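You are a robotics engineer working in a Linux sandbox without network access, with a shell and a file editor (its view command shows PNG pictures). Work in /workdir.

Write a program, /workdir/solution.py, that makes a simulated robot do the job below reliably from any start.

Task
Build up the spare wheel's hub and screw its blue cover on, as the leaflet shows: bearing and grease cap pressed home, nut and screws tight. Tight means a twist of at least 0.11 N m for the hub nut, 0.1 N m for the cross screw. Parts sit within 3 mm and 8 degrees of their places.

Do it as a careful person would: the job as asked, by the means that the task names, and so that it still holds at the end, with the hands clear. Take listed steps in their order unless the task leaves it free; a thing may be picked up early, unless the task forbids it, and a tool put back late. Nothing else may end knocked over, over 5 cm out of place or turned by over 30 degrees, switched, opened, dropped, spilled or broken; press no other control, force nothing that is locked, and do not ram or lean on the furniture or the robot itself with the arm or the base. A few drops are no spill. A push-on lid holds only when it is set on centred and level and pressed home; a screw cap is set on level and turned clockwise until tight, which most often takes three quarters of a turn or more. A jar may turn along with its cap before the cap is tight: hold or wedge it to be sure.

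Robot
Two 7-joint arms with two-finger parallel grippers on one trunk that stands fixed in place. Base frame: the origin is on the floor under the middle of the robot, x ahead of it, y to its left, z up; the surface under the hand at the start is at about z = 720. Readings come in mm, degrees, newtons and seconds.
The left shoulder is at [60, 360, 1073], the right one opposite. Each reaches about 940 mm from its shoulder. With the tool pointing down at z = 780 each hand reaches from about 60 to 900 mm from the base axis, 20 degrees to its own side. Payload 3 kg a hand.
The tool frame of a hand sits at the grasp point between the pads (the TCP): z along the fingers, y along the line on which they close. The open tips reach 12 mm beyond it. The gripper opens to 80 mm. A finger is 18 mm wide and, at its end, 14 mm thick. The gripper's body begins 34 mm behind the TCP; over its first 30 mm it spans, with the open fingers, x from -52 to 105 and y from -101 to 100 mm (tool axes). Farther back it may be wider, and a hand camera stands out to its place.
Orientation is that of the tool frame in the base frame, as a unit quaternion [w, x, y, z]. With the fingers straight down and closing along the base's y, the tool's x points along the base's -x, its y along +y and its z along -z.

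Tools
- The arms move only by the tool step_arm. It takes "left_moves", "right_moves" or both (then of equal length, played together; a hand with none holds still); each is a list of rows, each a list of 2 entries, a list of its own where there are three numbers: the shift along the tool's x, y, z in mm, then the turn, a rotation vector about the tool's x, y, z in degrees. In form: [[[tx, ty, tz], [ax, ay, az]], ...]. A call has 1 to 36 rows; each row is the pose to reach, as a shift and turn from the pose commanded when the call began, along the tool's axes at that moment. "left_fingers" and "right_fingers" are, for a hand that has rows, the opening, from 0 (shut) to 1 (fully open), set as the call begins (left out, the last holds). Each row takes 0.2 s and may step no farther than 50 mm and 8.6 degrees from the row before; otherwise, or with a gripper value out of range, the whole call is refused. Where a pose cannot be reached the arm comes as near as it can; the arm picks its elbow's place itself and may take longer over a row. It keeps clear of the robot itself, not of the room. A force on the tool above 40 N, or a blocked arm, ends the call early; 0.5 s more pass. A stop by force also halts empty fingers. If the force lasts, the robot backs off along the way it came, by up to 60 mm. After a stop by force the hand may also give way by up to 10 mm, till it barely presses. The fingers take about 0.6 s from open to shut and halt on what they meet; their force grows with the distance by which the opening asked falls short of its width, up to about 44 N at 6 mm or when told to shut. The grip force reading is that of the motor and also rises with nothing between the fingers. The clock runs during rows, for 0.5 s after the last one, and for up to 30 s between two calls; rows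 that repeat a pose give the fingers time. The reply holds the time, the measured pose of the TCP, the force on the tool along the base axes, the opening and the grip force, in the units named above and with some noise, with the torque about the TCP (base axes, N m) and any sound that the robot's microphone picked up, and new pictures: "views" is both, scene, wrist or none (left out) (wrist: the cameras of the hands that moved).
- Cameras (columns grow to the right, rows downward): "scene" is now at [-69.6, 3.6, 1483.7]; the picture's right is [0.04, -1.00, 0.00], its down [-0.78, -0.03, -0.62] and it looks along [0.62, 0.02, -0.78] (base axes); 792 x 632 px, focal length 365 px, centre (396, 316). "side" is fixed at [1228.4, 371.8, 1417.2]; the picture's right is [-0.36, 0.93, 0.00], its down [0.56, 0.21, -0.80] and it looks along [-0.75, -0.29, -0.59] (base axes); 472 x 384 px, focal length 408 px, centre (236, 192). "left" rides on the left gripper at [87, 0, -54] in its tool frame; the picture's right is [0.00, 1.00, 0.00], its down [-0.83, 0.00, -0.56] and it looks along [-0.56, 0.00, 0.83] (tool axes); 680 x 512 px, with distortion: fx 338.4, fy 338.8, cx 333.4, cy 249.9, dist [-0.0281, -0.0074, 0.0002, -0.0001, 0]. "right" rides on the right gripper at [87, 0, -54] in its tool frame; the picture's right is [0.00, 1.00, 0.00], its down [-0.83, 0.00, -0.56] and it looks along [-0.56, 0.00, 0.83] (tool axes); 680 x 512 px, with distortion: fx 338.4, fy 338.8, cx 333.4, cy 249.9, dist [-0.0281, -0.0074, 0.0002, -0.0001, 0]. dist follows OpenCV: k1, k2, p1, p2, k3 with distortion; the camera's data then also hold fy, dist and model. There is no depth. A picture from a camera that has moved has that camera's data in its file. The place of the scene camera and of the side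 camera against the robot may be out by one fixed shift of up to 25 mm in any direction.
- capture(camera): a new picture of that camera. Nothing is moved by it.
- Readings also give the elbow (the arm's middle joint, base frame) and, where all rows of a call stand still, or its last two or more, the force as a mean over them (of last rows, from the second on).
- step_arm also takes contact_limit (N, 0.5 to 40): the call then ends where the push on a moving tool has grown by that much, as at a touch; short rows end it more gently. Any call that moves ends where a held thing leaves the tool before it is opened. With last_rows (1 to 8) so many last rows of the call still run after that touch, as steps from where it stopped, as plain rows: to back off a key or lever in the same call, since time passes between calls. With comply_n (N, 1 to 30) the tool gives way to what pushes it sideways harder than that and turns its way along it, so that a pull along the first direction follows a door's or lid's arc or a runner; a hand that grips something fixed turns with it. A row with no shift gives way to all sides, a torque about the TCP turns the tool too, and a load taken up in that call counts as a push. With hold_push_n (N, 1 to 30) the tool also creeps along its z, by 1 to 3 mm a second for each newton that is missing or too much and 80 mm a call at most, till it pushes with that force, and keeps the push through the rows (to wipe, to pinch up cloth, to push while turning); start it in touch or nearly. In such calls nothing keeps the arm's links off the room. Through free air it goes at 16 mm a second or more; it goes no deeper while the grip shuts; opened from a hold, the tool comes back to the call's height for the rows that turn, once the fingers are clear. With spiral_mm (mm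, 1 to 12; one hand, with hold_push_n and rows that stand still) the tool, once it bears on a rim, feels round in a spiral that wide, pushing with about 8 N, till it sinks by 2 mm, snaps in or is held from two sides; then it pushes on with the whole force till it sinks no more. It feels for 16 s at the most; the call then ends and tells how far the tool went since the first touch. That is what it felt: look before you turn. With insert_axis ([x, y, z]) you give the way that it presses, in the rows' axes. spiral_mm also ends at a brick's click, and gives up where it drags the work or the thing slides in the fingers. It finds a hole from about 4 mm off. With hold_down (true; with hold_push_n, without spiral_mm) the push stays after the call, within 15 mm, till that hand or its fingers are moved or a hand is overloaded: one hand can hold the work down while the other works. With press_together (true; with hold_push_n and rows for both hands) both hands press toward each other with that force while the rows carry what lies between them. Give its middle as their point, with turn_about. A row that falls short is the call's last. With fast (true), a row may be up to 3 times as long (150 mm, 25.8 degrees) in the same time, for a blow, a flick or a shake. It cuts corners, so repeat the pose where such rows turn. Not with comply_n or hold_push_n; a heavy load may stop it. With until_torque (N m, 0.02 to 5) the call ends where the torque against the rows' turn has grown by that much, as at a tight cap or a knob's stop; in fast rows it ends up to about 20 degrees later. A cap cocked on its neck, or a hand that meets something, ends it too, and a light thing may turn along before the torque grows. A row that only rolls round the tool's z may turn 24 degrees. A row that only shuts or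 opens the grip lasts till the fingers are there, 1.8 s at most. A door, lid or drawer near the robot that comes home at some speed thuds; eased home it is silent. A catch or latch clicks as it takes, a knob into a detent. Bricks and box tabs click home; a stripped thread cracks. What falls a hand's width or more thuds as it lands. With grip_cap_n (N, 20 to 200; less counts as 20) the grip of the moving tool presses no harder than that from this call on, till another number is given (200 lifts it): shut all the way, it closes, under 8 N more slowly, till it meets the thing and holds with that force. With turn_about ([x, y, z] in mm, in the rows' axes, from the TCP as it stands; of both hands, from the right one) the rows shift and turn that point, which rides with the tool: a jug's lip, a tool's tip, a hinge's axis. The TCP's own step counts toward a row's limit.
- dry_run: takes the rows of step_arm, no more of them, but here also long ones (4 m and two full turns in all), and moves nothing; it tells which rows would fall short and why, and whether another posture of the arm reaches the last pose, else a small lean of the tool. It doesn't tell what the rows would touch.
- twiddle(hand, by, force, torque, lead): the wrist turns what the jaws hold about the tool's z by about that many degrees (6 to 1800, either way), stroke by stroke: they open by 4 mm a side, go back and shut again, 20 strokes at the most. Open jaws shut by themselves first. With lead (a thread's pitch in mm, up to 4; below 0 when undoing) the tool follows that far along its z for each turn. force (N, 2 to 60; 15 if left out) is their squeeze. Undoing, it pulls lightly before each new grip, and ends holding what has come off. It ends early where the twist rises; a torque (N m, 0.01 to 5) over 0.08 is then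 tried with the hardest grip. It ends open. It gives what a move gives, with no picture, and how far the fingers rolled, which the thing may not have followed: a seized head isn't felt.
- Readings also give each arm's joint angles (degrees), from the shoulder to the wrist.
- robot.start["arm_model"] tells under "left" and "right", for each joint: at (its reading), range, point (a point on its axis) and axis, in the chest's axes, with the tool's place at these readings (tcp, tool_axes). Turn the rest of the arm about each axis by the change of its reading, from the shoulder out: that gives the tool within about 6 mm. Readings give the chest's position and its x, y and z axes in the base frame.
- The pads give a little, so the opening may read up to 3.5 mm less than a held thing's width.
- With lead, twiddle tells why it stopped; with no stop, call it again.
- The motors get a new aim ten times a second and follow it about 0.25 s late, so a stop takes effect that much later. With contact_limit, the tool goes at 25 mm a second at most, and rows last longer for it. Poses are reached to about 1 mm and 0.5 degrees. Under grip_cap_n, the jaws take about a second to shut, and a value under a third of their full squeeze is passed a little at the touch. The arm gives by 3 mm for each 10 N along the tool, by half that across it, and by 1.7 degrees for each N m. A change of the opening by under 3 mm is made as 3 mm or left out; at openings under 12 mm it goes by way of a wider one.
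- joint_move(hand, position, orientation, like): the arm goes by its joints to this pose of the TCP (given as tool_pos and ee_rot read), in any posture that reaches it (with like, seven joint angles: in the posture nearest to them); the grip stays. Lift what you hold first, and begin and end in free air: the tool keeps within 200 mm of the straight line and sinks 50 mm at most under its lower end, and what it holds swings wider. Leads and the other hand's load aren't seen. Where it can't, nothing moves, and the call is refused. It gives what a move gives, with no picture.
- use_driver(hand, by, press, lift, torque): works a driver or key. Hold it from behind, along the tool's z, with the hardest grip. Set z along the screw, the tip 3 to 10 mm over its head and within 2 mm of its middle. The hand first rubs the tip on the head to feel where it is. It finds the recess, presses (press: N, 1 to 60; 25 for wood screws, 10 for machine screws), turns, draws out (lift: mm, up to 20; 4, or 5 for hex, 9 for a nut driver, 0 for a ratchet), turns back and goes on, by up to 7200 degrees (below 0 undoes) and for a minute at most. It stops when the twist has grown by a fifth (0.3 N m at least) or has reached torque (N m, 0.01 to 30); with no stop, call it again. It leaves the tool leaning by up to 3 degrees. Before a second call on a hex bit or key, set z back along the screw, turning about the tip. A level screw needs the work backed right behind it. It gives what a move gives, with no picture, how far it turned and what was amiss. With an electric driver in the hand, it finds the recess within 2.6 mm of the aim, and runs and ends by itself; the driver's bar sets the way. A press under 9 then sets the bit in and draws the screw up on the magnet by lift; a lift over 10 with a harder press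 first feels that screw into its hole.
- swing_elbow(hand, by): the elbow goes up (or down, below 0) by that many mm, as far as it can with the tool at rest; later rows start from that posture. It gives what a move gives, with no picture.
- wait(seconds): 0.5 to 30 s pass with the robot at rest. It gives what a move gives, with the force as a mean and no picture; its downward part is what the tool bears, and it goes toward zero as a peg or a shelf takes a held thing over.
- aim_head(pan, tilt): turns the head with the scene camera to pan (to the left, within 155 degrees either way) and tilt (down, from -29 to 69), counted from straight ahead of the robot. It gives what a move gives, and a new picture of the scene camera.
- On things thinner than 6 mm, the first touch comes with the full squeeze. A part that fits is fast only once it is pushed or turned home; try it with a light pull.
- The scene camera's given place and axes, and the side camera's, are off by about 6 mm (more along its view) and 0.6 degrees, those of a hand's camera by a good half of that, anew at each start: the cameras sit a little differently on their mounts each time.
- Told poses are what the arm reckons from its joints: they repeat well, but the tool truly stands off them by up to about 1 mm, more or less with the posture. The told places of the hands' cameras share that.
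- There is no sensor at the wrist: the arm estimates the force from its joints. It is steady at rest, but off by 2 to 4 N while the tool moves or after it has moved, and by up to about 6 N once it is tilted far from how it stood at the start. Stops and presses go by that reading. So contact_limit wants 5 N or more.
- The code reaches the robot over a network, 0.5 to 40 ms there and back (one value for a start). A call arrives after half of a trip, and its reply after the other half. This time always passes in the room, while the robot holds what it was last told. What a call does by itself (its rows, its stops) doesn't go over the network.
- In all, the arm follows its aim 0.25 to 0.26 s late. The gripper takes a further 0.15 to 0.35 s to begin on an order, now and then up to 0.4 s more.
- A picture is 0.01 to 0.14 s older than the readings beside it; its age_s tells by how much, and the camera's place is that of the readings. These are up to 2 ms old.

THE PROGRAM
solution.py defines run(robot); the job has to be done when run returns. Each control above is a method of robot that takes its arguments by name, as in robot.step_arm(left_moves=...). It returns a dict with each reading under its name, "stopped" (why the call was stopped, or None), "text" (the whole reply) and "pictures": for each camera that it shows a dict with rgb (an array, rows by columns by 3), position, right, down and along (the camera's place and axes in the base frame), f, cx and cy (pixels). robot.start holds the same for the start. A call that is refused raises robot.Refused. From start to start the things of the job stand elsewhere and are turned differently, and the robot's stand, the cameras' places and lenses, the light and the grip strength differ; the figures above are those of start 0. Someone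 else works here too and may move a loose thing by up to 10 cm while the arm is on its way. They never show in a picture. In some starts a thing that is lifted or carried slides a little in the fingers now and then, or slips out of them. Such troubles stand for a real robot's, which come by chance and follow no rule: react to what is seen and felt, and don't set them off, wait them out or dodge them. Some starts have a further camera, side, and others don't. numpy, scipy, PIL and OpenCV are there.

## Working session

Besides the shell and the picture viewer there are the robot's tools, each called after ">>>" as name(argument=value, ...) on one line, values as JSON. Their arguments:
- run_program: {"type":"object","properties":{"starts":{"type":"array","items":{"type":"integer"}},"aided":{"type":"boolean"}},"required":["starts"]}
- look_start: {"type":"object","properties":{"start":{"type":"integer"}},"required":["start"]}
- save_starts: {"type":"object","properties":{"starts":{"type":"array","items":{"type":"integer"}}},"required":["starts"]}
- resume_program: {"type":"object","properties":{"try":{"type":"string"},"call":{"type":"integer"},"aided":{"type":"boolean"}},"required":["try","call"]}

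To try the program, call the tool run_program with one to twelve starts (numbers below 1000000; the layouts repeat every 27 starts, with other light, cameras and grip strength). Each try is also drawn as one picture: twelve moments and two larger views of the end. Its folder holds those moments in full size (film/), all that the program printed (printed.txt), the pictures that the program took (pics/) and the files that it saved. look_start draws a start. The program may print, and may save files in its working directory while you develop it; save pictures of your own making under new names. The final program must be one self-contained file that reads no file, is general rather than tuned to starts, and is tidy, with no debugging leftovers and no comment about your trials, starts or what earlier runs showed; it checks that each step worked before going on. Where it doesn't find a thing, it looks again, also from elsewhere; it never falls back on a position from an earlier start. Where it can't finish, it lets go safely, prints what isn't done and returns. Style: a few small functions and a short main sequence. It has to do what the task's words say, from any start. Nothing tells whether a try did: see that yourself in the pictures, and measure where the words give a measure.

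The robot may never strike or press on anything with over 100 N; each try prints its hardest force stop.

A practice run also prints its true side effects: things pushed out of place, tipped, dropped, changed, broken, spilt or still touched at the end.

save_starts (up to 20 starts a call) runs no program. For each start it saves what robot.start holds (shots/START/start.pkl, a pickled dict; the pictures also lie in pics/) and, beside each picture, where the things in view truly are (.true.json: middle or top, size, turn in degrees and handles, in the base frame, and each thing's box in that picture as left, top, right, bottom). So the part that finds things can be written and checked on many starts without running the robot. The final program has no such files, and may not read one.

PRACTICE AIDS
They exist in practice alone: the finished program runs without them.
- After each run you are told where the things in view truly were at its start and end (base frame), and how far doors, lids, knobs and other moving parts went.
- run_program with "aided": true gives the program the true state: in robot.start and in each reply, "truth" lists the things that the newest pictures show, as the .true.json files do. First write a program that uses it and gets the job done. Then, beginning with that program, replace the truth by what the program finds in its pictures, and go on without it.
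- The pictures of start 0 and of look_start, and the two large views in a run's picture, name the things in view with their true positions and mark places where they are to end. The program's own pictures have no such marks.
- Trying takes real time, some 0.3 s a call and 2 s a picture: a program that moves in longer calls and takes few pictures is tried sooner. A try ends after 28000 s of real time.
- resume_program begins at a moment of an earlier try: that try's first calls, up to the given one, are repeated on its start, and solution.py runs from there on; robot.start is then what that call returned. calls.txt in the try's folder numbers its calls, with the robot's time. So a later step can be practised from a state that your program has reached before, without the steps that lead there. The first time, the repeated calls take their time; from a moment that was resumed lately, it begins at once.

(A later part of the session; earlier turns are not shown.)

```bash
cd /workdir; cat src/g_find.py src/h_grasp.py
```

```text
# ---------------------------------------------------------------- finding the parts

def tints(rgb):
    """How red and how yellow a colour is."""
    r, g, b = np.moveaxis(rgb, -1, 0)
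    return np.stack([(r - g) / (r + g + 3), (g - b) / (g + b + 3)], -1)


def wood_tint(site, views):
    board = site.at(0, 0, 0) + grid(np.arange(-70, 225, 6), np.arange(235, 455, 6), (BOARD,)) @ site.axes.T
    seen = [sample(view.picture['rgb'], view.project(board[view.shows(board) > .99])) for view in views]
    return np.median(tints(np.concatenate(seen).astype(float)), 0)


def colour_map(rgb, colour, wood, masks, size):
    """From 0 to 1: how well each pixel matches a part's colour. masks: the board, and what is beside it."""
    red, yellow = np.moveaxis(tints(rgb) - wood, -1, 0).astype(np.float32)
    if colour == 'red':
        return ramp(red, .06, .2) * ramp(yellow, .08, 0)
    if colour == 'orange':
        return ramp(red, .1, .2) * ramp(yellow, .05, .15)
    if colour == 'gold':
        return ramp(red, .17, .1) * ramp(yellow, .08, .22)
    if colour == 'dark':
        light = np.log(rgb[..., 0] + 6)
        return ramp(backdrop(light, masks, size) - light, .2, 1.)
    warmth, light = np.clip(red + yellow, -.3, .03), np.log(rgb[..., 2] + 3)
    usual = backdrop(warmth, masks, size)
    grey = np.clip((usual - warmth) / np.maximum(usual + .24, .1), -.3, 1)
    light = light - backdrop(light, masks, size)
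    if colour == 'black':
        return grey * (.6 + .4 * ramp(light, .1, -.4)) * ramp(light, .8, .4) + .2 * ramp(light, -.1, -.6)
    if colour == 'steel':
        return np.maximum(grey * ramp(light, -.5, 0), ramp(warmth, -.04, -.12) * ramp(light, .1, .6))
    return grey


def mark_board(site, view):
    """Marks the board in a picture, so that its edge does not pass for a part's."""
    rim = [(-300, 100), (-300, BOARD_SIDE - .8), (BOARD_END - .4, BOARD_SIDE - .8), (BOARD_END - .4, 100)]
    px = view.project(np.concatenate([np.linspace(site.at(*rim[i - 1], BOARD), site.at(*rim[i], BOARD), 40)
                                      for i in range(4)]))
    view.board = np.zeros_like(view.free)
    cv2.fillPoly(view.board, [np.c_[px.real, px.imag].clip(-3000, 3000).round().astype(np.int32)], 1)


def colour_at(site, view, colour, points):
    def make():
        if colour == 'changed':
            return .3 * view.change
        if view.board is None:
            mark_board(site, view)
        masks = [(mask * view.free).astype(np.float32) for mask in (view.board, 1 - view.board)]
        return colour_map(blurred(view.picture['rgb'].astype(np.float32), 1), colour, site.wood, masks, 25)
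    return view.lookup(colour, make, view.project(points))


def worth(view, points):
    """How much a picture tells about points: it should be near, steep and out of the shade."""
    sight, px, green = view.eye - points, view.project(points), view.picture['rgb'][..., 1]
    light = view.lookup('light', lambda: ramp(blurred(np.log(green + np.float32(12)), 5), 2.4, 4.1), px).clip(0) ** 2
    return sample(view.free, px) * light * (200 / norm(sight)) ** 2 * (sight[..., 2] / norm(sight)) ** 3


def worth_near(view, place):
    return worth(view, place + grid((-7, 7), (-7, 7), (0,))).mean()


def match(site, views, kind, centres, axes, blur):
    """For rows of poses: how well the pictures show such a part there, by its edges and its colour."""
    total = weight = 0
    colour = 'dark' if kind is BUSH and site.ground(centres.mean(0)) > BOARD else kind.colour
    colour = colour if views[0].change is None or kind is DRIVER else 'changed'
    weights = np.array([worth_near(view, centres.mean(0)) for view in views]) + 1e-4
    for view, w in zip(views, weights / weights.max()):
        if view.board is None:
            mark_board(site, view)
        points, pieces = outline(kind, centres, axes, view.eye)
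        px = view.project(points)
        pieces = view.project(points + pieces) - px
        lengths = np.abs(pieces)
        shown = (sample(view.free, px) * lengths).sum(1) / lengths.sum(1)
        edges = (view.agreement(px, pieces, blur) * lengths).sum(1) / lengths.sum(1)
        inside, beside = (colour_at(site, view, colour, p).mean(1) 
                          for p in surface(kind, centres, axes, view.eye, colour == 'red'))
        total += w * (2 * edges if kind is CAP else edges + (inside - beside) * shown ** 2)
        weight += w * shown
    return total / (weight + .1)


def resting(site, kind, places, axes):
    """The heights of the centres of parts that rest on the ground at these places."""
    points = skin(kind, axes)
    return (site.ground(places[:, None] + points) - points[..., 2]).max(1)


def unsupported(site, kind, centres, axes):
    """For rows of leaning poses: the gap to a second support, which is the other floor or the wall."""
    points = centres[:, None] + skin(kind, axes)
    heights, on_board = points[..., 2] - site.ground(points), site.ground(points) == BOARD
    gaps = np.maximum(np.where(on_board, heights, 9).min(1), np.where(on_board, 9, heights).min(1))
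    return np.minimum(gaps, np.abs(WALL - site.local(points)[..., 1].max(1)))


def tilted(tilt, heading):
    t, h = np.radians(tilt), np.radians(heading)
    return np.stack([np.sin(t) * np.cos(h), np.sin(t) * np.sin(h), np.cos(t)], -1)


def search_pose(site, views, kind, place, tilts, rounds=5, level=None, headings=(0, 360)):
    """The best pose near a place with a tilt in this range, by a random search that narrows in."""
    leaning = tilts[1] > tilts[0] and level is None
    afloat = leaning and (kind is DRIVER or site.ground(place) > BOARD)
    random, count = np.random.default_rng(0), (120 if tilts[1] > tilts[0] else 50) * rounds
    first, reach = count * (8 if kind is DRIVER else 1), .3 * kind.radius + 2 + .2 * rounds
    centres = place + random.uniform(-1, 1, (first, 3)) * (2 if afloat and kind is DRIVER else reach)
    axes = tilted(random.uniform(*tilts, first), random.uniform(*headings, first))
    for spread, blur in ((2, 2.5), (1.2, 1.5), (.7, 1), (.4, 1), (0, 1))[:rounds]:
        if not afloat or spread == 2 and kind is not DRIVER:
            centres[:, 2] = level or resting(site, kind, centres, axes)
        scores = match(site, views, kind, centres, axes, blur)
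        if leaning and not afloat:
            scores -= .02 * np.minimum(unsupported(site, kind, centres, axes), 7)
        best = np.argsort(-scores)[:10].repeat(count // 25)
        part = Part(kind, centres[best[0]], axes[best[0]], scores[best[0]], level)
        centres = centres[best] + random.normal(0, spread * .7, (len(best), 3))
        axes = unit(axes[best] + random.normal(0, spread / min(kind.extent, 60), (len(best), 3)))
        axes = tilted(np.clip(angle(axes, Z), *tilts), angle_about(Z, X, axes))
    return part


def locate(site, views, kind, place, rounds=5):
    """The pose that best explains a part near a place. It may stand, lie or lean, which is less likely."""
    views = sorted(views, key=lambda view: -worth_near(view, place))[:3 if rounds > 2 else 2]
    ways = [((0, 0), 0), ((8, 20 if kind is CAP else 60), .04)]
    if kind is SCREW:
        ways = [((80, 80), 0), ((180, 180), .03), ((25, 135), .04)]
    elif kind in (BUSH, SPACER, NUT):
        ways.insert(1, ((90, 90), .05))
    elif kind is not CAP:
        ways.append(((60, 90), .08))
    found = [(search_pose(site, views, kind, place, tilts, rounds), doubt) for tilts, doubt in ways[:rounds]]
    return max(found, key=lambda pair: pair[0].score - pair[1])[0]


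def seated(site, views, kind, place):
    """The best match for a part that stands upright on a seat near this place."""
    views = sorted(views, key=lambda view: -worth_near(view, place))[:3]
    return search_pose(site, views, kind, place, (0, 0), level=place[2])


def refine(views, part, spread, reaches=(3, 2, 2)):
    """Fits a part's outline to the pictures' edges. spread: how far it may shift (x, y, z) and lean."""
    def posed(x):
        return part.centre + x[:3], unit(part.axis + np.radians(x[3:]) @ across(part.axis))

    def model(x, view):
        points, pieces = outline(part.kind, *(value[None] for value in posed(x)), view.eye)
        return points[0], unit(pieces[0])
    x, share = fit(views, model, np.zeros(5), [*spread, spread[3]], reaches)
    return Part(part.kind, *posed(x), part.score, part.level), share


def top_view(site, views, height):
    """Places on a grid of 1 mm over the board and the table, and their colours as all pictures show them."""
    targets = site.local(np.array([view.target for view in views]))
    reach = .7 * norm(views[0].eye - views[0].target) + 10
    xs, ys = (np.arange(low, high) for low, high in zip(np.maximum(targets.min(0)[:2] - reach, (-300, -600)),
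                                                        np.minimum(targets.max(0)[:2] + reach, (480, WALL - 2))))
    places = site.at(0, 0, 0) + grid(xs, ys, (0,)).reshape(len(xs), len(ys), 3) @ site.axes.T
    places[..., 2] = site.ground(places) + height
    rgb = total = 0
    for view in views:
        weight = worth(view, places)[..., None] ** 2
        rgb, total = rgb + sample(view.picture['rgb'], view.project(places)) * weight, total + weight
    return places, (rgb / (total + 1e-9)).astype(np.float32), total[..., 0] > 1e-3


def spots(places, image, usable, size, count, least=.05):
    """The middles of the clearest blobs of about this radius."""
    blobs = blurred(image * usable, size * .6)
    peaks = np.argwhere((blobs == cv2.dilate(blobs, np.ones((9, 9)))) & (blobs > least) & usable)
    return [places[i, j] for i, j in sorted(peaks, key=lambda ij: -blobs[tuple(ij)])[:count]]


def candidates(site, views, kind, count, known):
    """Poses that parts of a kind may have, beside those that are known."""
    if kind is DRIVER:
        return [lying_driver(site, views, place) for place in yellow_spots(site, views)]
    places, rgb, seen = top_view(site, views, 39 if kind is CAP else 5)
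    ground = site.ground(places)
    usable = seen & (site.distance(places * [1, 1, 0] + Z * np.maximum(ground + 8, BOARD + 8)[..., None]) > 1.5)
    usable &= ground <= BOARD
    for part in known + site.fittings:
        usable &= part.distance(places) > 2
    size = max(.9 * kind.radius, 5)
    masks = [(usable & (ground == level)).astype(np.float32) for level in (BOARD, TABLE)]
    image = colour_map(blurred(rgb, .7), kind.colour, site.wood, masks, 2.5 * size)
    found = spots(places, image, usable, size, 3 if kind.colour in ('red', 'orange', 'gold') else 20)
    rough = sorted((locate(site, views, kind, place, 2) for place in found), key=lambda part: -part.score)
    return [locate(site, views, kind, part.centre) for part in rough[:count + 3] if part.score > .25]


def yellow_spots(site, views):
    """Places where the screwdriver's collar may be."""
    places, rgb, seen = top_view(site, views, 15)
    return spots(places, colour_map(blurred(rgb, .7), 'gold', site.wood, None, None), seen, 12, 2, .15)


def lying_driver(site, views, place):
    """The screwdriver with its collar near a place. If it does not lie flat, the collar is where all see yellow."""
    views = sorted(views, key=lambda view: -worth_near(view, place))[:3]
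    flat = search_pose(site, views, DRIVER, place, (86.5, 87), level=site.ground(place) + 12.3)
    if flat.score > 1.2 and site.ground(place) <= BOARD:
        return flat
    places = place * [1, 1, 0] + grid(*[np.arange(-45, 46, 3)] * 2, np.arange(TABLE, FLANGE + 70, 3))
    yellow = sum(colour_at(site, view, 'gold', places).clip(0) for view in views)
    yellow = blurred(yellow.reshape(31, 31, -1), 2).ravel()
    collar = places[(yellow >= .85 * yellow.max()) & (norm(places - places[yellow.argmax()]) < 25)].mean(0)
    free = search_pose(site, views, DRIVER, collar, (45, 135))
    return free if free.score > flat.score + .25 * (norm(free.centre - flat.centre) < 12) else flat


def find_parts(site, views, wanted):
    """Adds to the list the parts that these pictures show, and returns them; wanted says how many of each kind."""
    parts, known = site.parts, len(site.parts)
    views = [view.without([] if site.fitted else site.fittings) for view in views]
    for group in ([DRIVER], [CAP], [BEARING], [SEAL], [NUT], [WASHER], [SPACER, BUSH, SCREW]):
        views = [view.without(parts) for view in views]
        left = {kind: wanted[kind] for kind in group if wanted.get(kind)}
        found = [part for kind in left for part in candidates(site, views, kind, left[kind], parts)]
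        for part in sorted(found, key=lambda part: -part.score):
            apart = all(other.distance(part.skin()).min() > -2.5 and other.distance(part.centre) > 1 for other in parts)
            enough = .7 if part.kind is DRIVER else .55
            if part.score > enough + .1 * site.in_vain(part) and apart and left[part.kind]:
                parts.append(part)
                left[part.kind] -= 1
    return parts[known:]


# ---------------------------------------------------------------- planning a grasp

class Grasp:
    """A tool pose on a part that is this wide between the pads. offset, axis and up are in the tool's axes."""

    def __init__(self, part, p, R, width, square=True):
        self.part, self.p, self.R, self.width, self.square = part, p, R, width, square
        self.opening, self.least = width + 10, .3 * width if square else 2.5
        self.pivot = None                             # the point about which the screwdriver swivels between the pads
        self.offset, self.axis, self.up = (part.centre - p) @ R, part.axis @ R, Z @ R

    def before(self, distance):
        return self.p - unit(self.R[:, 2] - Z) * distance

    def load(self):
        return self.carried(np.zeros(3), np.eye(3)).skin()

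    def carried(self, p, R):
        """The part with the tool at this pose."""
        return Part(self.part.kind, p + R @ self.offset, R @ self.axis)


def room(site, p, R, opening, parts):
    """For rows of tool poses: the hand's clearance from what is fixed, and from the loose parts."""
    hand = hand_points(p, R, opening)
    fixed = np.minimum(site.distance(hand), site.floor_distance(hand) + 2.2).min(-1)
    near = [part for part in parts if norm(part.centre - p).min() < 160]
    return fixed, np.min([part.distance(hand).min(-1) for part in near] + [fixed + 50], axis=0)


def toes(p, R, width):
    """For rows of tool poses: the corners of the fingertips, opened for parts of these widths."""
    corners = grid((-9, 9), (-14, -1e-3, 1e-3, 14), (TIP,))
    corners = corners + np.sign(corners * Y) * (width / 2 + 5)[:, None, None]
    return p[:, None] + corners @ R.swapaxes(1, 2)


def over_wheel(site, part, p, R, width):
    """Raises tool poses on a part that lies on the wheel, to keep the hand off the tyre."""
    if site.ground(part.centre) <= BOARD or part.level:
        return p
    return p + np.clip(2.7 - site.distance(hand_points(p, R, width + 10)).min(1), 0, 6)[:, None] * Z


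def square_poses(site, part, leans):
    """Tool poses with the pads along a part's round side, at these angles to its axis; their widths and costs."""
    kind = part.kind
    level = unit(np.cross(part.axis, Z)) if part.tilt > 5 else site.axes[:, 0]
    level = unit(level - part.axis * (level @ part.axis))
    around, lean, sideways = grid(np.arange(0, 360, 10), leans, (-7, -5, -2.5, 0, 2.5, 5, 7)).T
    y = turn(part.axis, around) @ level
    z = -part.axis * np.cos(np.radians(lean))[:, None] - np.cross(y, part.axis) * np.sin(np.radians(lean))[:, None]
    keep = (z[:, 2] < -.55) & (np.abs(y[:, 2]) < .3)
    R, sideways = np.stack([np.cross(y, z), y, z], -1)[keep], sideways[keep]
    _, a, b = kind.bodies[0]
    a, width = max(a, b - 22), np.full(len(R), 2. * kind.radius)
    line = part.centre + np.linspace(a, b, 21)[:, None] * part.axis
    p = line[10] - R[:, :, 0] * sideways[:, None] - R[:, :, 2] * (TIP - max((b - a) / 2, 4.5))
    corners = toes(p, R, width)
    short = kind.toe_gap - site.floor_distance(corners).min(1)
    if part.tilt < 30:
        short = np.maximum(short, -9 - ((corners - part.centre) @ part.axis).min(1) - kind.half)
    p = p - R[:, :, 2] * (np.maximum(short, 0) / -R[:, 2, 2])[:, None]
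    p = over_wheel(site, part, p, R, width)
    hold = on_pads(kind, line, p, R) * (b - a) / min(b - a, 8)
    return p, R, width, (sideways / 5) ** 2 + 4 * (np.abs(sideways) > 5) + np.where(hold < .4, np.inf, 6 * (1 - np.minimum(hold, 1)) ** 2)


def pinch_poses(site, part):
    """Level pinches from any side with the fingertips down by the floor, which can move a part but not right it."""
    yaw, pitch, sideways = grid(np.arange(-180, 180, 10), np.r_[-50:31:5, 33.5], (-6, -3, 0, 3, 6)).T
    R, points = facing(yaw, pitch), part.skin()
    along = R[:, :, 1] @ (points - part.centre).T
    width, middle = np.ptp(along, axis=1), (along.max(1) + along.min(1)) / 2
    p = part.centre + R[:, :, 1] * middle[:, None] + np.cross(R[:, :, 1], Z) * sideways[:, None]
    p -= R[:, :, 2] * TIP + R[:, :, 0] * np.clip(pitch / 5, -6, 6)[:, None]
    corners = toes(p, R, width)
    p[:, 2] += np.maximum((site.ground(corners) + part.kind.toe_gap - corners[..., 2]).max(1), -3 if part.on_its_head else -6)
    p = over_wheel(site, part, p, R, width)
    hold, slant = on_pads(part.kind, points, p, R), np.sin(2 * np.radians(angle(R[:, :, 1], part.axis)))
    return p, R, width, 4 * slant ** 2 + np.where(hold < .25, np.inf, 12 * (1 - np.minimum(hold, .8)) ** 2)


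def on_pads(kind, points, p, R):
    """For rows of tool poses: the share of the points that lie between the pads."""
    q = (points - p[:, None]) @ R
    return ((np.abs(q[..., 0]) < 7.5) & (q[..., 2] < TIP - min(kind.toe_gap, 1)) & (q[..., 2] > -7)).mean(1)


def grasps(arm, part, leans=None, among=None):
    """Grasps that are free and in reach, the best first: square ones at these leans, or else pinches."""
    site = arm.site
    others = [other for other in (among or site.parts) + site.fittings if other.distance(part.centre) > 0]
    p, R, width, cost = pinch_poses(site, part) if leans is None else square_poses(site, part, leans)
    cost += (angle(R[:, :, 2], -Z) / 30) ** 2 + (R[:, 2, 1] / .12) ** 2
    tried = sum((norm(p - failed.p) < 10) & (norm((R - failed.R).reshape(-1, 9)) < .6) for failed in site.failures)
    cost += np.where(tried < 2, 5. * tried, np.inf)
    body = p[:, None] + BODY @ R.swapaxes(1, 2)
    cost[(site.local(body)[..., 1].max(1) > WALL - 2.5) | (site.floor_distance(body).min(1) < 2)] = np.inf
    order = np.argsort(cost)[:min(np.isfinite(cost).sum(), 700)]
    if not len(order):
        return
    p, R, width, cost = p[order], R[order], width[order], cost[order]
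    for back in (0, 12, 30, 50):
        fixed, loose = room(site, p - unit(R[:, :, 2] - Z) * back, R, width + 10, others)
        cost += (np.maximum(7 - fixed, 0) / 3) ** 2 + (np.maximum(6 - loose, 0) / 3) ** 2
        cost[(fixed < 2.4) | (loose < .5)] = np.inf
    order = np.argsort(cost)[:np.isfinite(cost).sum()]
    for batch in range(0, min(len(order), 240), 40):
        for total, i in sorted((cost[i] + .6 * arm.effort(p[i], R[i]), i) for i in order[batch:batch + 40]):
            grasp = Grasp(part, p[i], R[i], width[i], leans is not None)
            if np.isfinite(total) and np.isfinite(arm.effort(grasp.before(50), R[i])):
                yield grasp


def any_grasp(arm, part, among=None):
    """A grasp that can at least move a part, or None."""
    return next(chain(grasps(arm, part, np.arange(-150, 151, 5), among), grasps(arm, part, None, among)), None)


def stuck_parts(arm):
    """The parts that no grasp reaches, even when all others that can be taken away are gone."""
    left, count = [part for part in arm.site.parts if part.kind is not DRIVER], None
    fixed = [part for part in arm.site.parts if part.kind is DRIVER]
    while count != len(left):
        count = len(left)
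        for part in list(left):
            if any_grasp(arm, part, left + fixed):
                left.remove(part)
    return left
```

```bash
cd /workdir; cat src/i_stock.py src/j_fetch.py
```

```text
# ---------------------------------------------------------------- keeping track of the parts

# where to look, and the hand's yaw for it: on the side of the wheel where the parts lie, round the wheel, from high up
STATIONS = ((-50, 310, 0), (70, 310, 0), (170, 290, -60), (275, 285, -150), (270, 415, -110), (160, 425, -90),
            (50, 425, -90), (-60, 425, -70))
OUTSKIRTS = ((-180, 400, -70), (-180, 240, -70), (-230, 80, -140), (-210, -130, -140), (-90, -280, 40),
             (90, -280, 40), (200, -150, 40), (220, 140, 0), (390, 240, -30), (390, 410, -60))
LOOKOUTS = ((0, 0, -40), (30, 330, -70), (260, 230, -30), (-210, 120, -110), (0, -280, 40), (210, -130, 20))


def survey(arm, stations=STATIONS):
    """Looks over the board and the table, from other sides each time, and lists the parts still to be fitted."""
    site, views, attempt = arm.site, [], arm.site.surveys % 6
    site.surveys += 1
    arm.release(80)
    for x, y, yaw in stations:
        target = site.at(x + (0, 35, -35)[attempt % 3], y, BOARD)
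        yaws = yaw + (0, -35, 35)[attempt % 3] + np.array([0, -25, 25, -50, 50])
        view = arm.look_at(target, 175 + 40 * (attempt // 3), [facing(a, b) for b in (-28, -15, 0) for a in yaws])
        views += [view] if view else []
    site.wood = wood_tint(site, views)
    seats = [(SCREW, site.at(x, y, BOARD + 11)) for x, y in STANDS] + [(WASHER, site.at(*PEG, BOARD + 11))]
    parts = [seated(site, views, kind, place) for kind, place in seats if site.unfitted[kind]]
    site.parts = [part for part in site.parts if site.ground(part.centre) > BOARD]
    site.parts += [part for part in parts if part.score > .75]
    find_parts(site, views, site.missing())


def wheel_views(arm):
    """Steep pictures of the wheel from three sides, always from the same places."""
    arm.release(80)
    return [arm.look_at(arm.site.at(0, 0, FLANGE) + 45 * tilted(90, yaw + 180), 210,
                        [facing(yaw + change, -22) for change in (0, 25, -25)]) for yaw in (40, -50, -140)]


def wheel_changes(site, views):
    """Views of what looks different on the wheel from before, but for the places where parts have been fitted."""
    fitted = [Part(POST, site.at(*post, FLANGE - 33)) for post in site.turned] if site.fitted else site.fittings[:1]
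    fitted += [] if site.fitted else [Part(BUSH, site.at(*post, DISC + 38)) for post in POSTS]
    rim = circle(site.at(0, 0, FLANGE - 5), TYRE - 20, 36)[0]
    return [new.since(old, rim).without(fitted) for old, new in zip(site.wheel_before, views)
            if old and new and norm(old.eye - new.eye) < 10]


def fallen_part(site, views, kind):
    """The pose on the wheel that best explains the changes as a part of this kind."""
    span = np.arange(-TYRE, TYRE)
    places = site.at(0, 0, 0) + grid(span, span, (0,)).reshape(len(span), -1, 3)
    places[..., 2] = site.ground(places) + min(kind.half, kind.radius)
    shown = [view.shows(places).astype(np.float32) for view in views]
    image = sum(sample(view.change, view.project(places)) * w for view, w in zip(views, shown)) / (sum(shown) + .5)
    for place in spots(places, image, places[..., 2] > DISC, 1.3 * max(kind.radius, 7), 1, .12):
        return locate(site, views, kind, locate(site, views, kind, place, 3).centre)


def search_wheel(arm, kind):
    """Looks for a part that may have fallen onto the wheel. Tells whether there is one."""
    site = arm.site
    part = fallen_part(site, wheel_changes(site, wheel_views(arm)), kind)
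    if part and part.score > .1 * site.in_vain(part) + .1:
        site.parts.append(part)
    return part in site.parts


def search_driver(arm):
    """Looks from high up, all round the wheel, for the screwdriver's yellow collar, and then closely at it."""
    site = arm.site
    arm.release(80)
    for x, y, yaw in LOOKOUTS:
        view = arm.look_at(site.at(x, y, BOARD), 380, [facing(yaw + change, -25) for change in (0, 25, -25, 50, -50)])
        if view and any(look_for(arm, {DRIVER: 1}, place) for place in yellow_spots(site, [view])):
            return True
    return False


def search_fallen(arm, kind):
    return search_driver(arm) if kind is DRIVER else search_wheel(arm, kind)


def search(arm, kind):
    """The next of ever wider searches for a part: beside the wheel, where it may have fallen, and in the gap."""
    site = arm.site
    count = site.searches[kind] = site.searches.get(kind, 0) + 1
    if count > 14:
        raise GiveUp(f'no {kind.name} was found')
    if count in (2, 4, 7, 9, 13):
        if site.dropped:
            search_fallen(arm, kind)
    elif count in (5, 11) and kind not in (CAP, DRIVER):
        rake_out(arm, kind)
    else:
        survey(arm, STATIONS + OUTSKIRTS * (count > (1 if site.dropped else 6)))


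def parts_of(arm, kind):
    """The known parts of a kind, the easiest first. Searches till there is one."""
    site = arm.site
    while not any(part.kind is kind for part in site.parts):
        search(arm, kind)
    return sorted((part for part in site.parts if part.kind is kind),
                  key=lambda part: part.tilt / 50 - min(part.score, 1) - min(site.distance(part.centre) / 40, 1))


def look_for(arm, wanted, place):
    """Looks from several sides for parts that have come to lie near a place, and adds them to the list."""
    site = arm.site
    place = np.r_[place[:2], site.ground(place) + 5]
    yaw = -110 if site.local(place)[0] > 200 else -70 if site.local(place)[1] > 380 else -10
    distance, sides, pitches = (230, (45, -25, -95), (-12, -25)) if wanted.get(DRIVER) else (150, (25, -25), (-28, -15, -40))
    views = [arm.look_at(place, distance, [facing(yaw + side + a, b) for b in pitches for a in (0, 25, -25, 50, -50)])
             for side in sides]
    return find_parts(site, [view for view in views if view], wanted) if any(views) else []


def still_there(arm, part):
    """Checks a part from where the hand is, if it can be seen well. In doubt it is looked for anew."""
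    site, heading = arm.site, angle_about(Z, X, part.axis)
    view = arm.look().without([other for other in site.parts if other is not part])
    part.check = (0, 0, Z)
    if site.ground(part.centre) > BOARD or part.kind is DRIVER and view.shows(part.centre - 8 * part.axis[None]) < 1:
        return True
    like = search_pose(site, [view], part.kind, part.centre, (part.tilt,) * 2, level=part.level,
                       headings=(heading - 8, heading + 8))
    sight = unit(part.centre - view.eye)
    shift = np.cross(sight, np.cross(like.centre - part.centre, sight)) * [1, 1, 0]
    rival = 0 if part.level or part.doubts or sight[2] > -.6 else locate(site, [view], part.kind, part.centre).score - .12
    part.check = (like.score, rival, shift)
    enough = (.3 if part.kind is DRIVER else .42) * min(part.score, 1.2) / (1 + part.doubts)
    if like.score > max(enough, rival) and norm(shift) < 2.5 + part.doubts:
        part.centre = part.centre + .4 * shift
        return True
    site.parts.remove(part)
    for found in look_for(arm, {part.kind: 1}, part.centre):
        found.doubts = part.doubts + 1 if norm(found.centre - part.centre) < 10 else 0
    return False


# ---------------------------------------------------------------- picking parts up

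def take(arm, grasp):
    """Picks a part up, after a last look at it."""
    site, part, kind = arm.site, grasp.part, grasp.part.kind
    site.failures.append(grasp)
    arm.release(grasp.opening)
    arm.go(grasp.before(50), grasp.R)
    site.failures.pop()
    grasp.p = grasp.p - part.centre
    if not still_there(arm, part):
        raise Retry(f'the {kind.name} lies elsewhere')
    grasp.p += part.centre
    near = grasp.before(min(part.centre[2] + part.depth(-Z) + TIP + 5 - grasp.p[2], 40))
    site.parts.remove(part)
    site.failures.append(grasp)
    arm.lost = part
    if kind is DRIVER and not site.driver_out:
        site.driver_home, site.driver_out = site.driver_home if at_home(site, part) else part, True
    for goal in (near, grasp.p):
        if arm.feel(goal, step=4, force=8) and norm(arm.p - goal) > 2:
            raise Retry(f'a finger met something beside the {kind.name}')
        arm.settle(goal, grasp.R)
    if kind is WASHER and not part.level:
        arm.feel(grasp.p - 3 * Z, step=.5, force=5)
        st(arm, '  floor %.1f' % (arm.p[2] - grasp.p[2]))
    arm.grip(20 if kind.soft else 200)
    st(arm, '  grip %s sq %d pitch %d w %.1f' % (kind.name, grasp.square, angle_about(grasp.R[:, 1], grasp.R[:, 2], -Z), grasp.width))
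    if not (.7 * grasp.width if grasp.square and not kind.soft else grasp.least) < arm.opening < grasp.width + 2:
        raise Retry(f'the fingers missed the {kind.name}')
    arm.held = Grasp(grasp.carried(grasp.p, grasp.R), arm.p, arm.R, grasp.width, grasp.square)
    arm.held.offset[1] *= not grasp.square
    arm.held.pivot = grasp.pivot
    site.searches[kind] = 0
    arm.move(grasp.before(45), grasp.R, step=15)
    site.failures.pop()


def holds(arm, grasp, place, tilt=0., yaws=np.arange(-180, 180, 15), standing=False):
    """Tool poses that bring a part's middle to a place, or stand it there, the best first. tilt None: as it lay."""
    site = arm.site
    lean = angle_about(Y, -Z, grasp.up if tilt is None else grasp.axis)
    R = facing(np.array(yaws), np.sign(lean) * (abs(lean) - (tilt or 0)))
    p = place - R @ grasp.offset
    if standing:
        p[:, 2] = place[2] - (grasp.load() @ R[0, 2]).min()
    others = [part for part in site.parts if part is not grasp.part]
    fixed, loose = np.min([room(site, p + up * Z, R, grasp.opening, others) for up in (0, 30)], axis=0)
    free = np.flatnonzero((fixed > 2.4) & (loose > 3))
    costs = [arm.effort(p[i], R[i]) + arm.effort(p[i] + 30 * Z, R[i]) + (angle(R[i, :, 0], arm.R[:, 0]) / 90) ** 2
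             + (max(10 - fixed[i], 0) / 5) ** 2 for i in free]
    return [(p[i], R[i]) for cost, i in sorted(zip(costs, free)) if np.isfinite(cost)]


def hover(arm, pose, rise):
    p, R = pose
    arm.go(p + (rise + 20) * Z, R)
    arm.move(p + rise * Z, R)
    arm.settle(p + rise * Z, R, .3)


def sink(arm, height, slack, step):
    """Lowers the held part till it bears, feeling round for the opening if it lands more than slack too high."""
    for _ in range(2):
        arm.feel(arm.p * [1, 1, 0] + (height - 3) * Z, step)
        if arm.p[2] < height + slack:
            return
        st(arm, '  spiral %.1f' % (arm.p[2] - height))
        arm.hold(3, hold_push_n=6, spiral_mm=4, insert_axis=(-Z @ arm.R).tolist())
    if arm.p[2] > height + slack:
        raise Retry(f'the {arm.held.part.kind.name} did not go in')


def lower(arm, pose, rise, slack, step=2.):
    hover(arm, pose, rise)
    sink(arm, pose[0][2], slack, step)


def let_go(arm, rise=40.):
    arm.release(arm.held.opening)
    arm.lost = None
    arm.move(arm.p + rise * Z, step=15)


def free_places(site):
    """Places just over the board with room all round, the roomiest first."""
    places = site.at(0, 0, 0) + grid(np.arange(30, 200, 10), np.arange(270, 380, 10), (BOARD + 1.5,)) @ site.axes.T
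    near = np.min([site.distance(places)] + [part.distance(places) for part in site.parts], axis=0)
    return places[np.argsort(-np.minimum(near, 55) + .05 * norm(places - site.at(90, 330, BOARD)))[:12:3]]


def upright_spot(arm, grasp):
    """A tool pose that stands a grasped part on the board, or a screw in a stand; None if there is none."""
    site, screw = arm.site, grasp.part.kind is SCREW
    places = [site.at(x, y, BOARD + 2) for x, y in STANDS] if screw else free_places(site)
    places = [place for place in places if all(part.distance(place) > 9 for part in site.parts if part is not grasp.part)]
    tilts = () if not grasp.square else (0,) if screw else (0, 15, 30)
    return next((pose for tilt in tilts for place in places for pose in holds(arm, grasp, place, tilt, standing=True)), None)


def righting_grasp(arm, part):
    """A grasp by which a part can be stood upright in the open, or None."""
    for leans in (np.r_[-35:51:5], np.r_[-45:56:5] if part.kind is SCREW else np.r_[-60:76:5]):
        for grasp in islice(grasps(arm, part, leans), 0, 20, 4):
            if (part.shifted or arm.effort(grasp.p, grasp.R) < EASY) and upright_spot(arm, grasp):
                return grasp


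def lying_spot(arm, grasp):
    """A tool pose that lays a grasped part down as it lay, if it can be where it is easy to right. A part that
    stood on its head is leaned till it topples."""
    tilts = (125, 235, 135, 225, 140, 220, None) if grasp.part.on_its_head else (None,)
    poses = [pose for tilt in tilts for place in free_places(arm.site)
             for pose in holds(arm, grasp, place, tilt, standing=True)]
    poses.sort(key=lambda pose: arm.effort(*pose) > EASY)
    for p, R in poses[:24:2]:
        if righting_grasp(arm, grasp.carried(p - 1.5 * Z, R)):
            return p, R
    if not poses:
        raise GiveUp(f'there is no room to put the {grasp.part.kind.name} down')
    return poses[0]


def set_down(arm):
    """Puts the held part down in the open, upright if the hand can turn it so."""
    grasp, kind = arm.held, arm.held.part.kind
    pose = upright_spot(arm, grasp)
    into_stand = pose and kind is SCREW
    p, R = pose or lying_spot(arm, grasp)
    print('  set down', kind.name, bool(pose), arm.site.local(p).round())
    lower(arm, (p, R), *((12, 4, 1) if into_stand else (8, 20)))
    let_go(arm)
    centre = p + R @ grasp.offset - 2 * Z
    if into_stand:
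        arm.site.parts.append(Part(kind, centre, level=BOARD + 11))
    else:
        for part in look_for(arm, {kind: 1}, centre):
            part.shifted = True


def shifting_grasp(arm, parts):
    """A grasp that improves how one of these parts lies, or moves another out of its way; None if there is none."""
    for plan in (righting_grasp, any_grasp):
        for grasp in filter(None, (plan(arm, part) for part in parts)):
            return grasp
    stuck = stuck_parts(arm)
    for part in (part for part in parts if part not in stuck):
        neighbours = sorted(arm.site.parts, key=lambda other: other.distance(part.centre))
        return next(filter(None, (any_grasp(arm, other) for other in neighbours if other.kind is not DRIVER)), None)


def fetch(arm, kind, goal, leans=(0,), **options):
    """Takes a part, in several goes if it lies badly. Returns the tool pose that has it upright at the goal."""
    if arm.held:
        lay_driver_back(arm)
    arm.site.wheel_before = arm.site.wheel_before or wheel_views(arm)
    for _ in range(8):
        parts = parts_of(arm, kind)
        direct = (grasp for part in parts if part.tilt < 5 and arm.site.ground(part.centre) <= BOARD
                  for grasp in islice(grasps(arm, part, leans), 10))
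        for grasp in direct:
            if holds(arm, grasp, goal, **options):
                take(arm, grasp)
                for pose in holds(arm, arm.held, goal, **options):
                    return pose
                raise Retry(f'the {kind.name} is not held well')
        grasp = shifting_grasp(arm, parts)
        if grasp:
            take(arm, grasp)
            set_down(arm)
        else:
            rake_out(arm, kind)
    raise Retry(f'the {kind.name} could not be brought upright')
```

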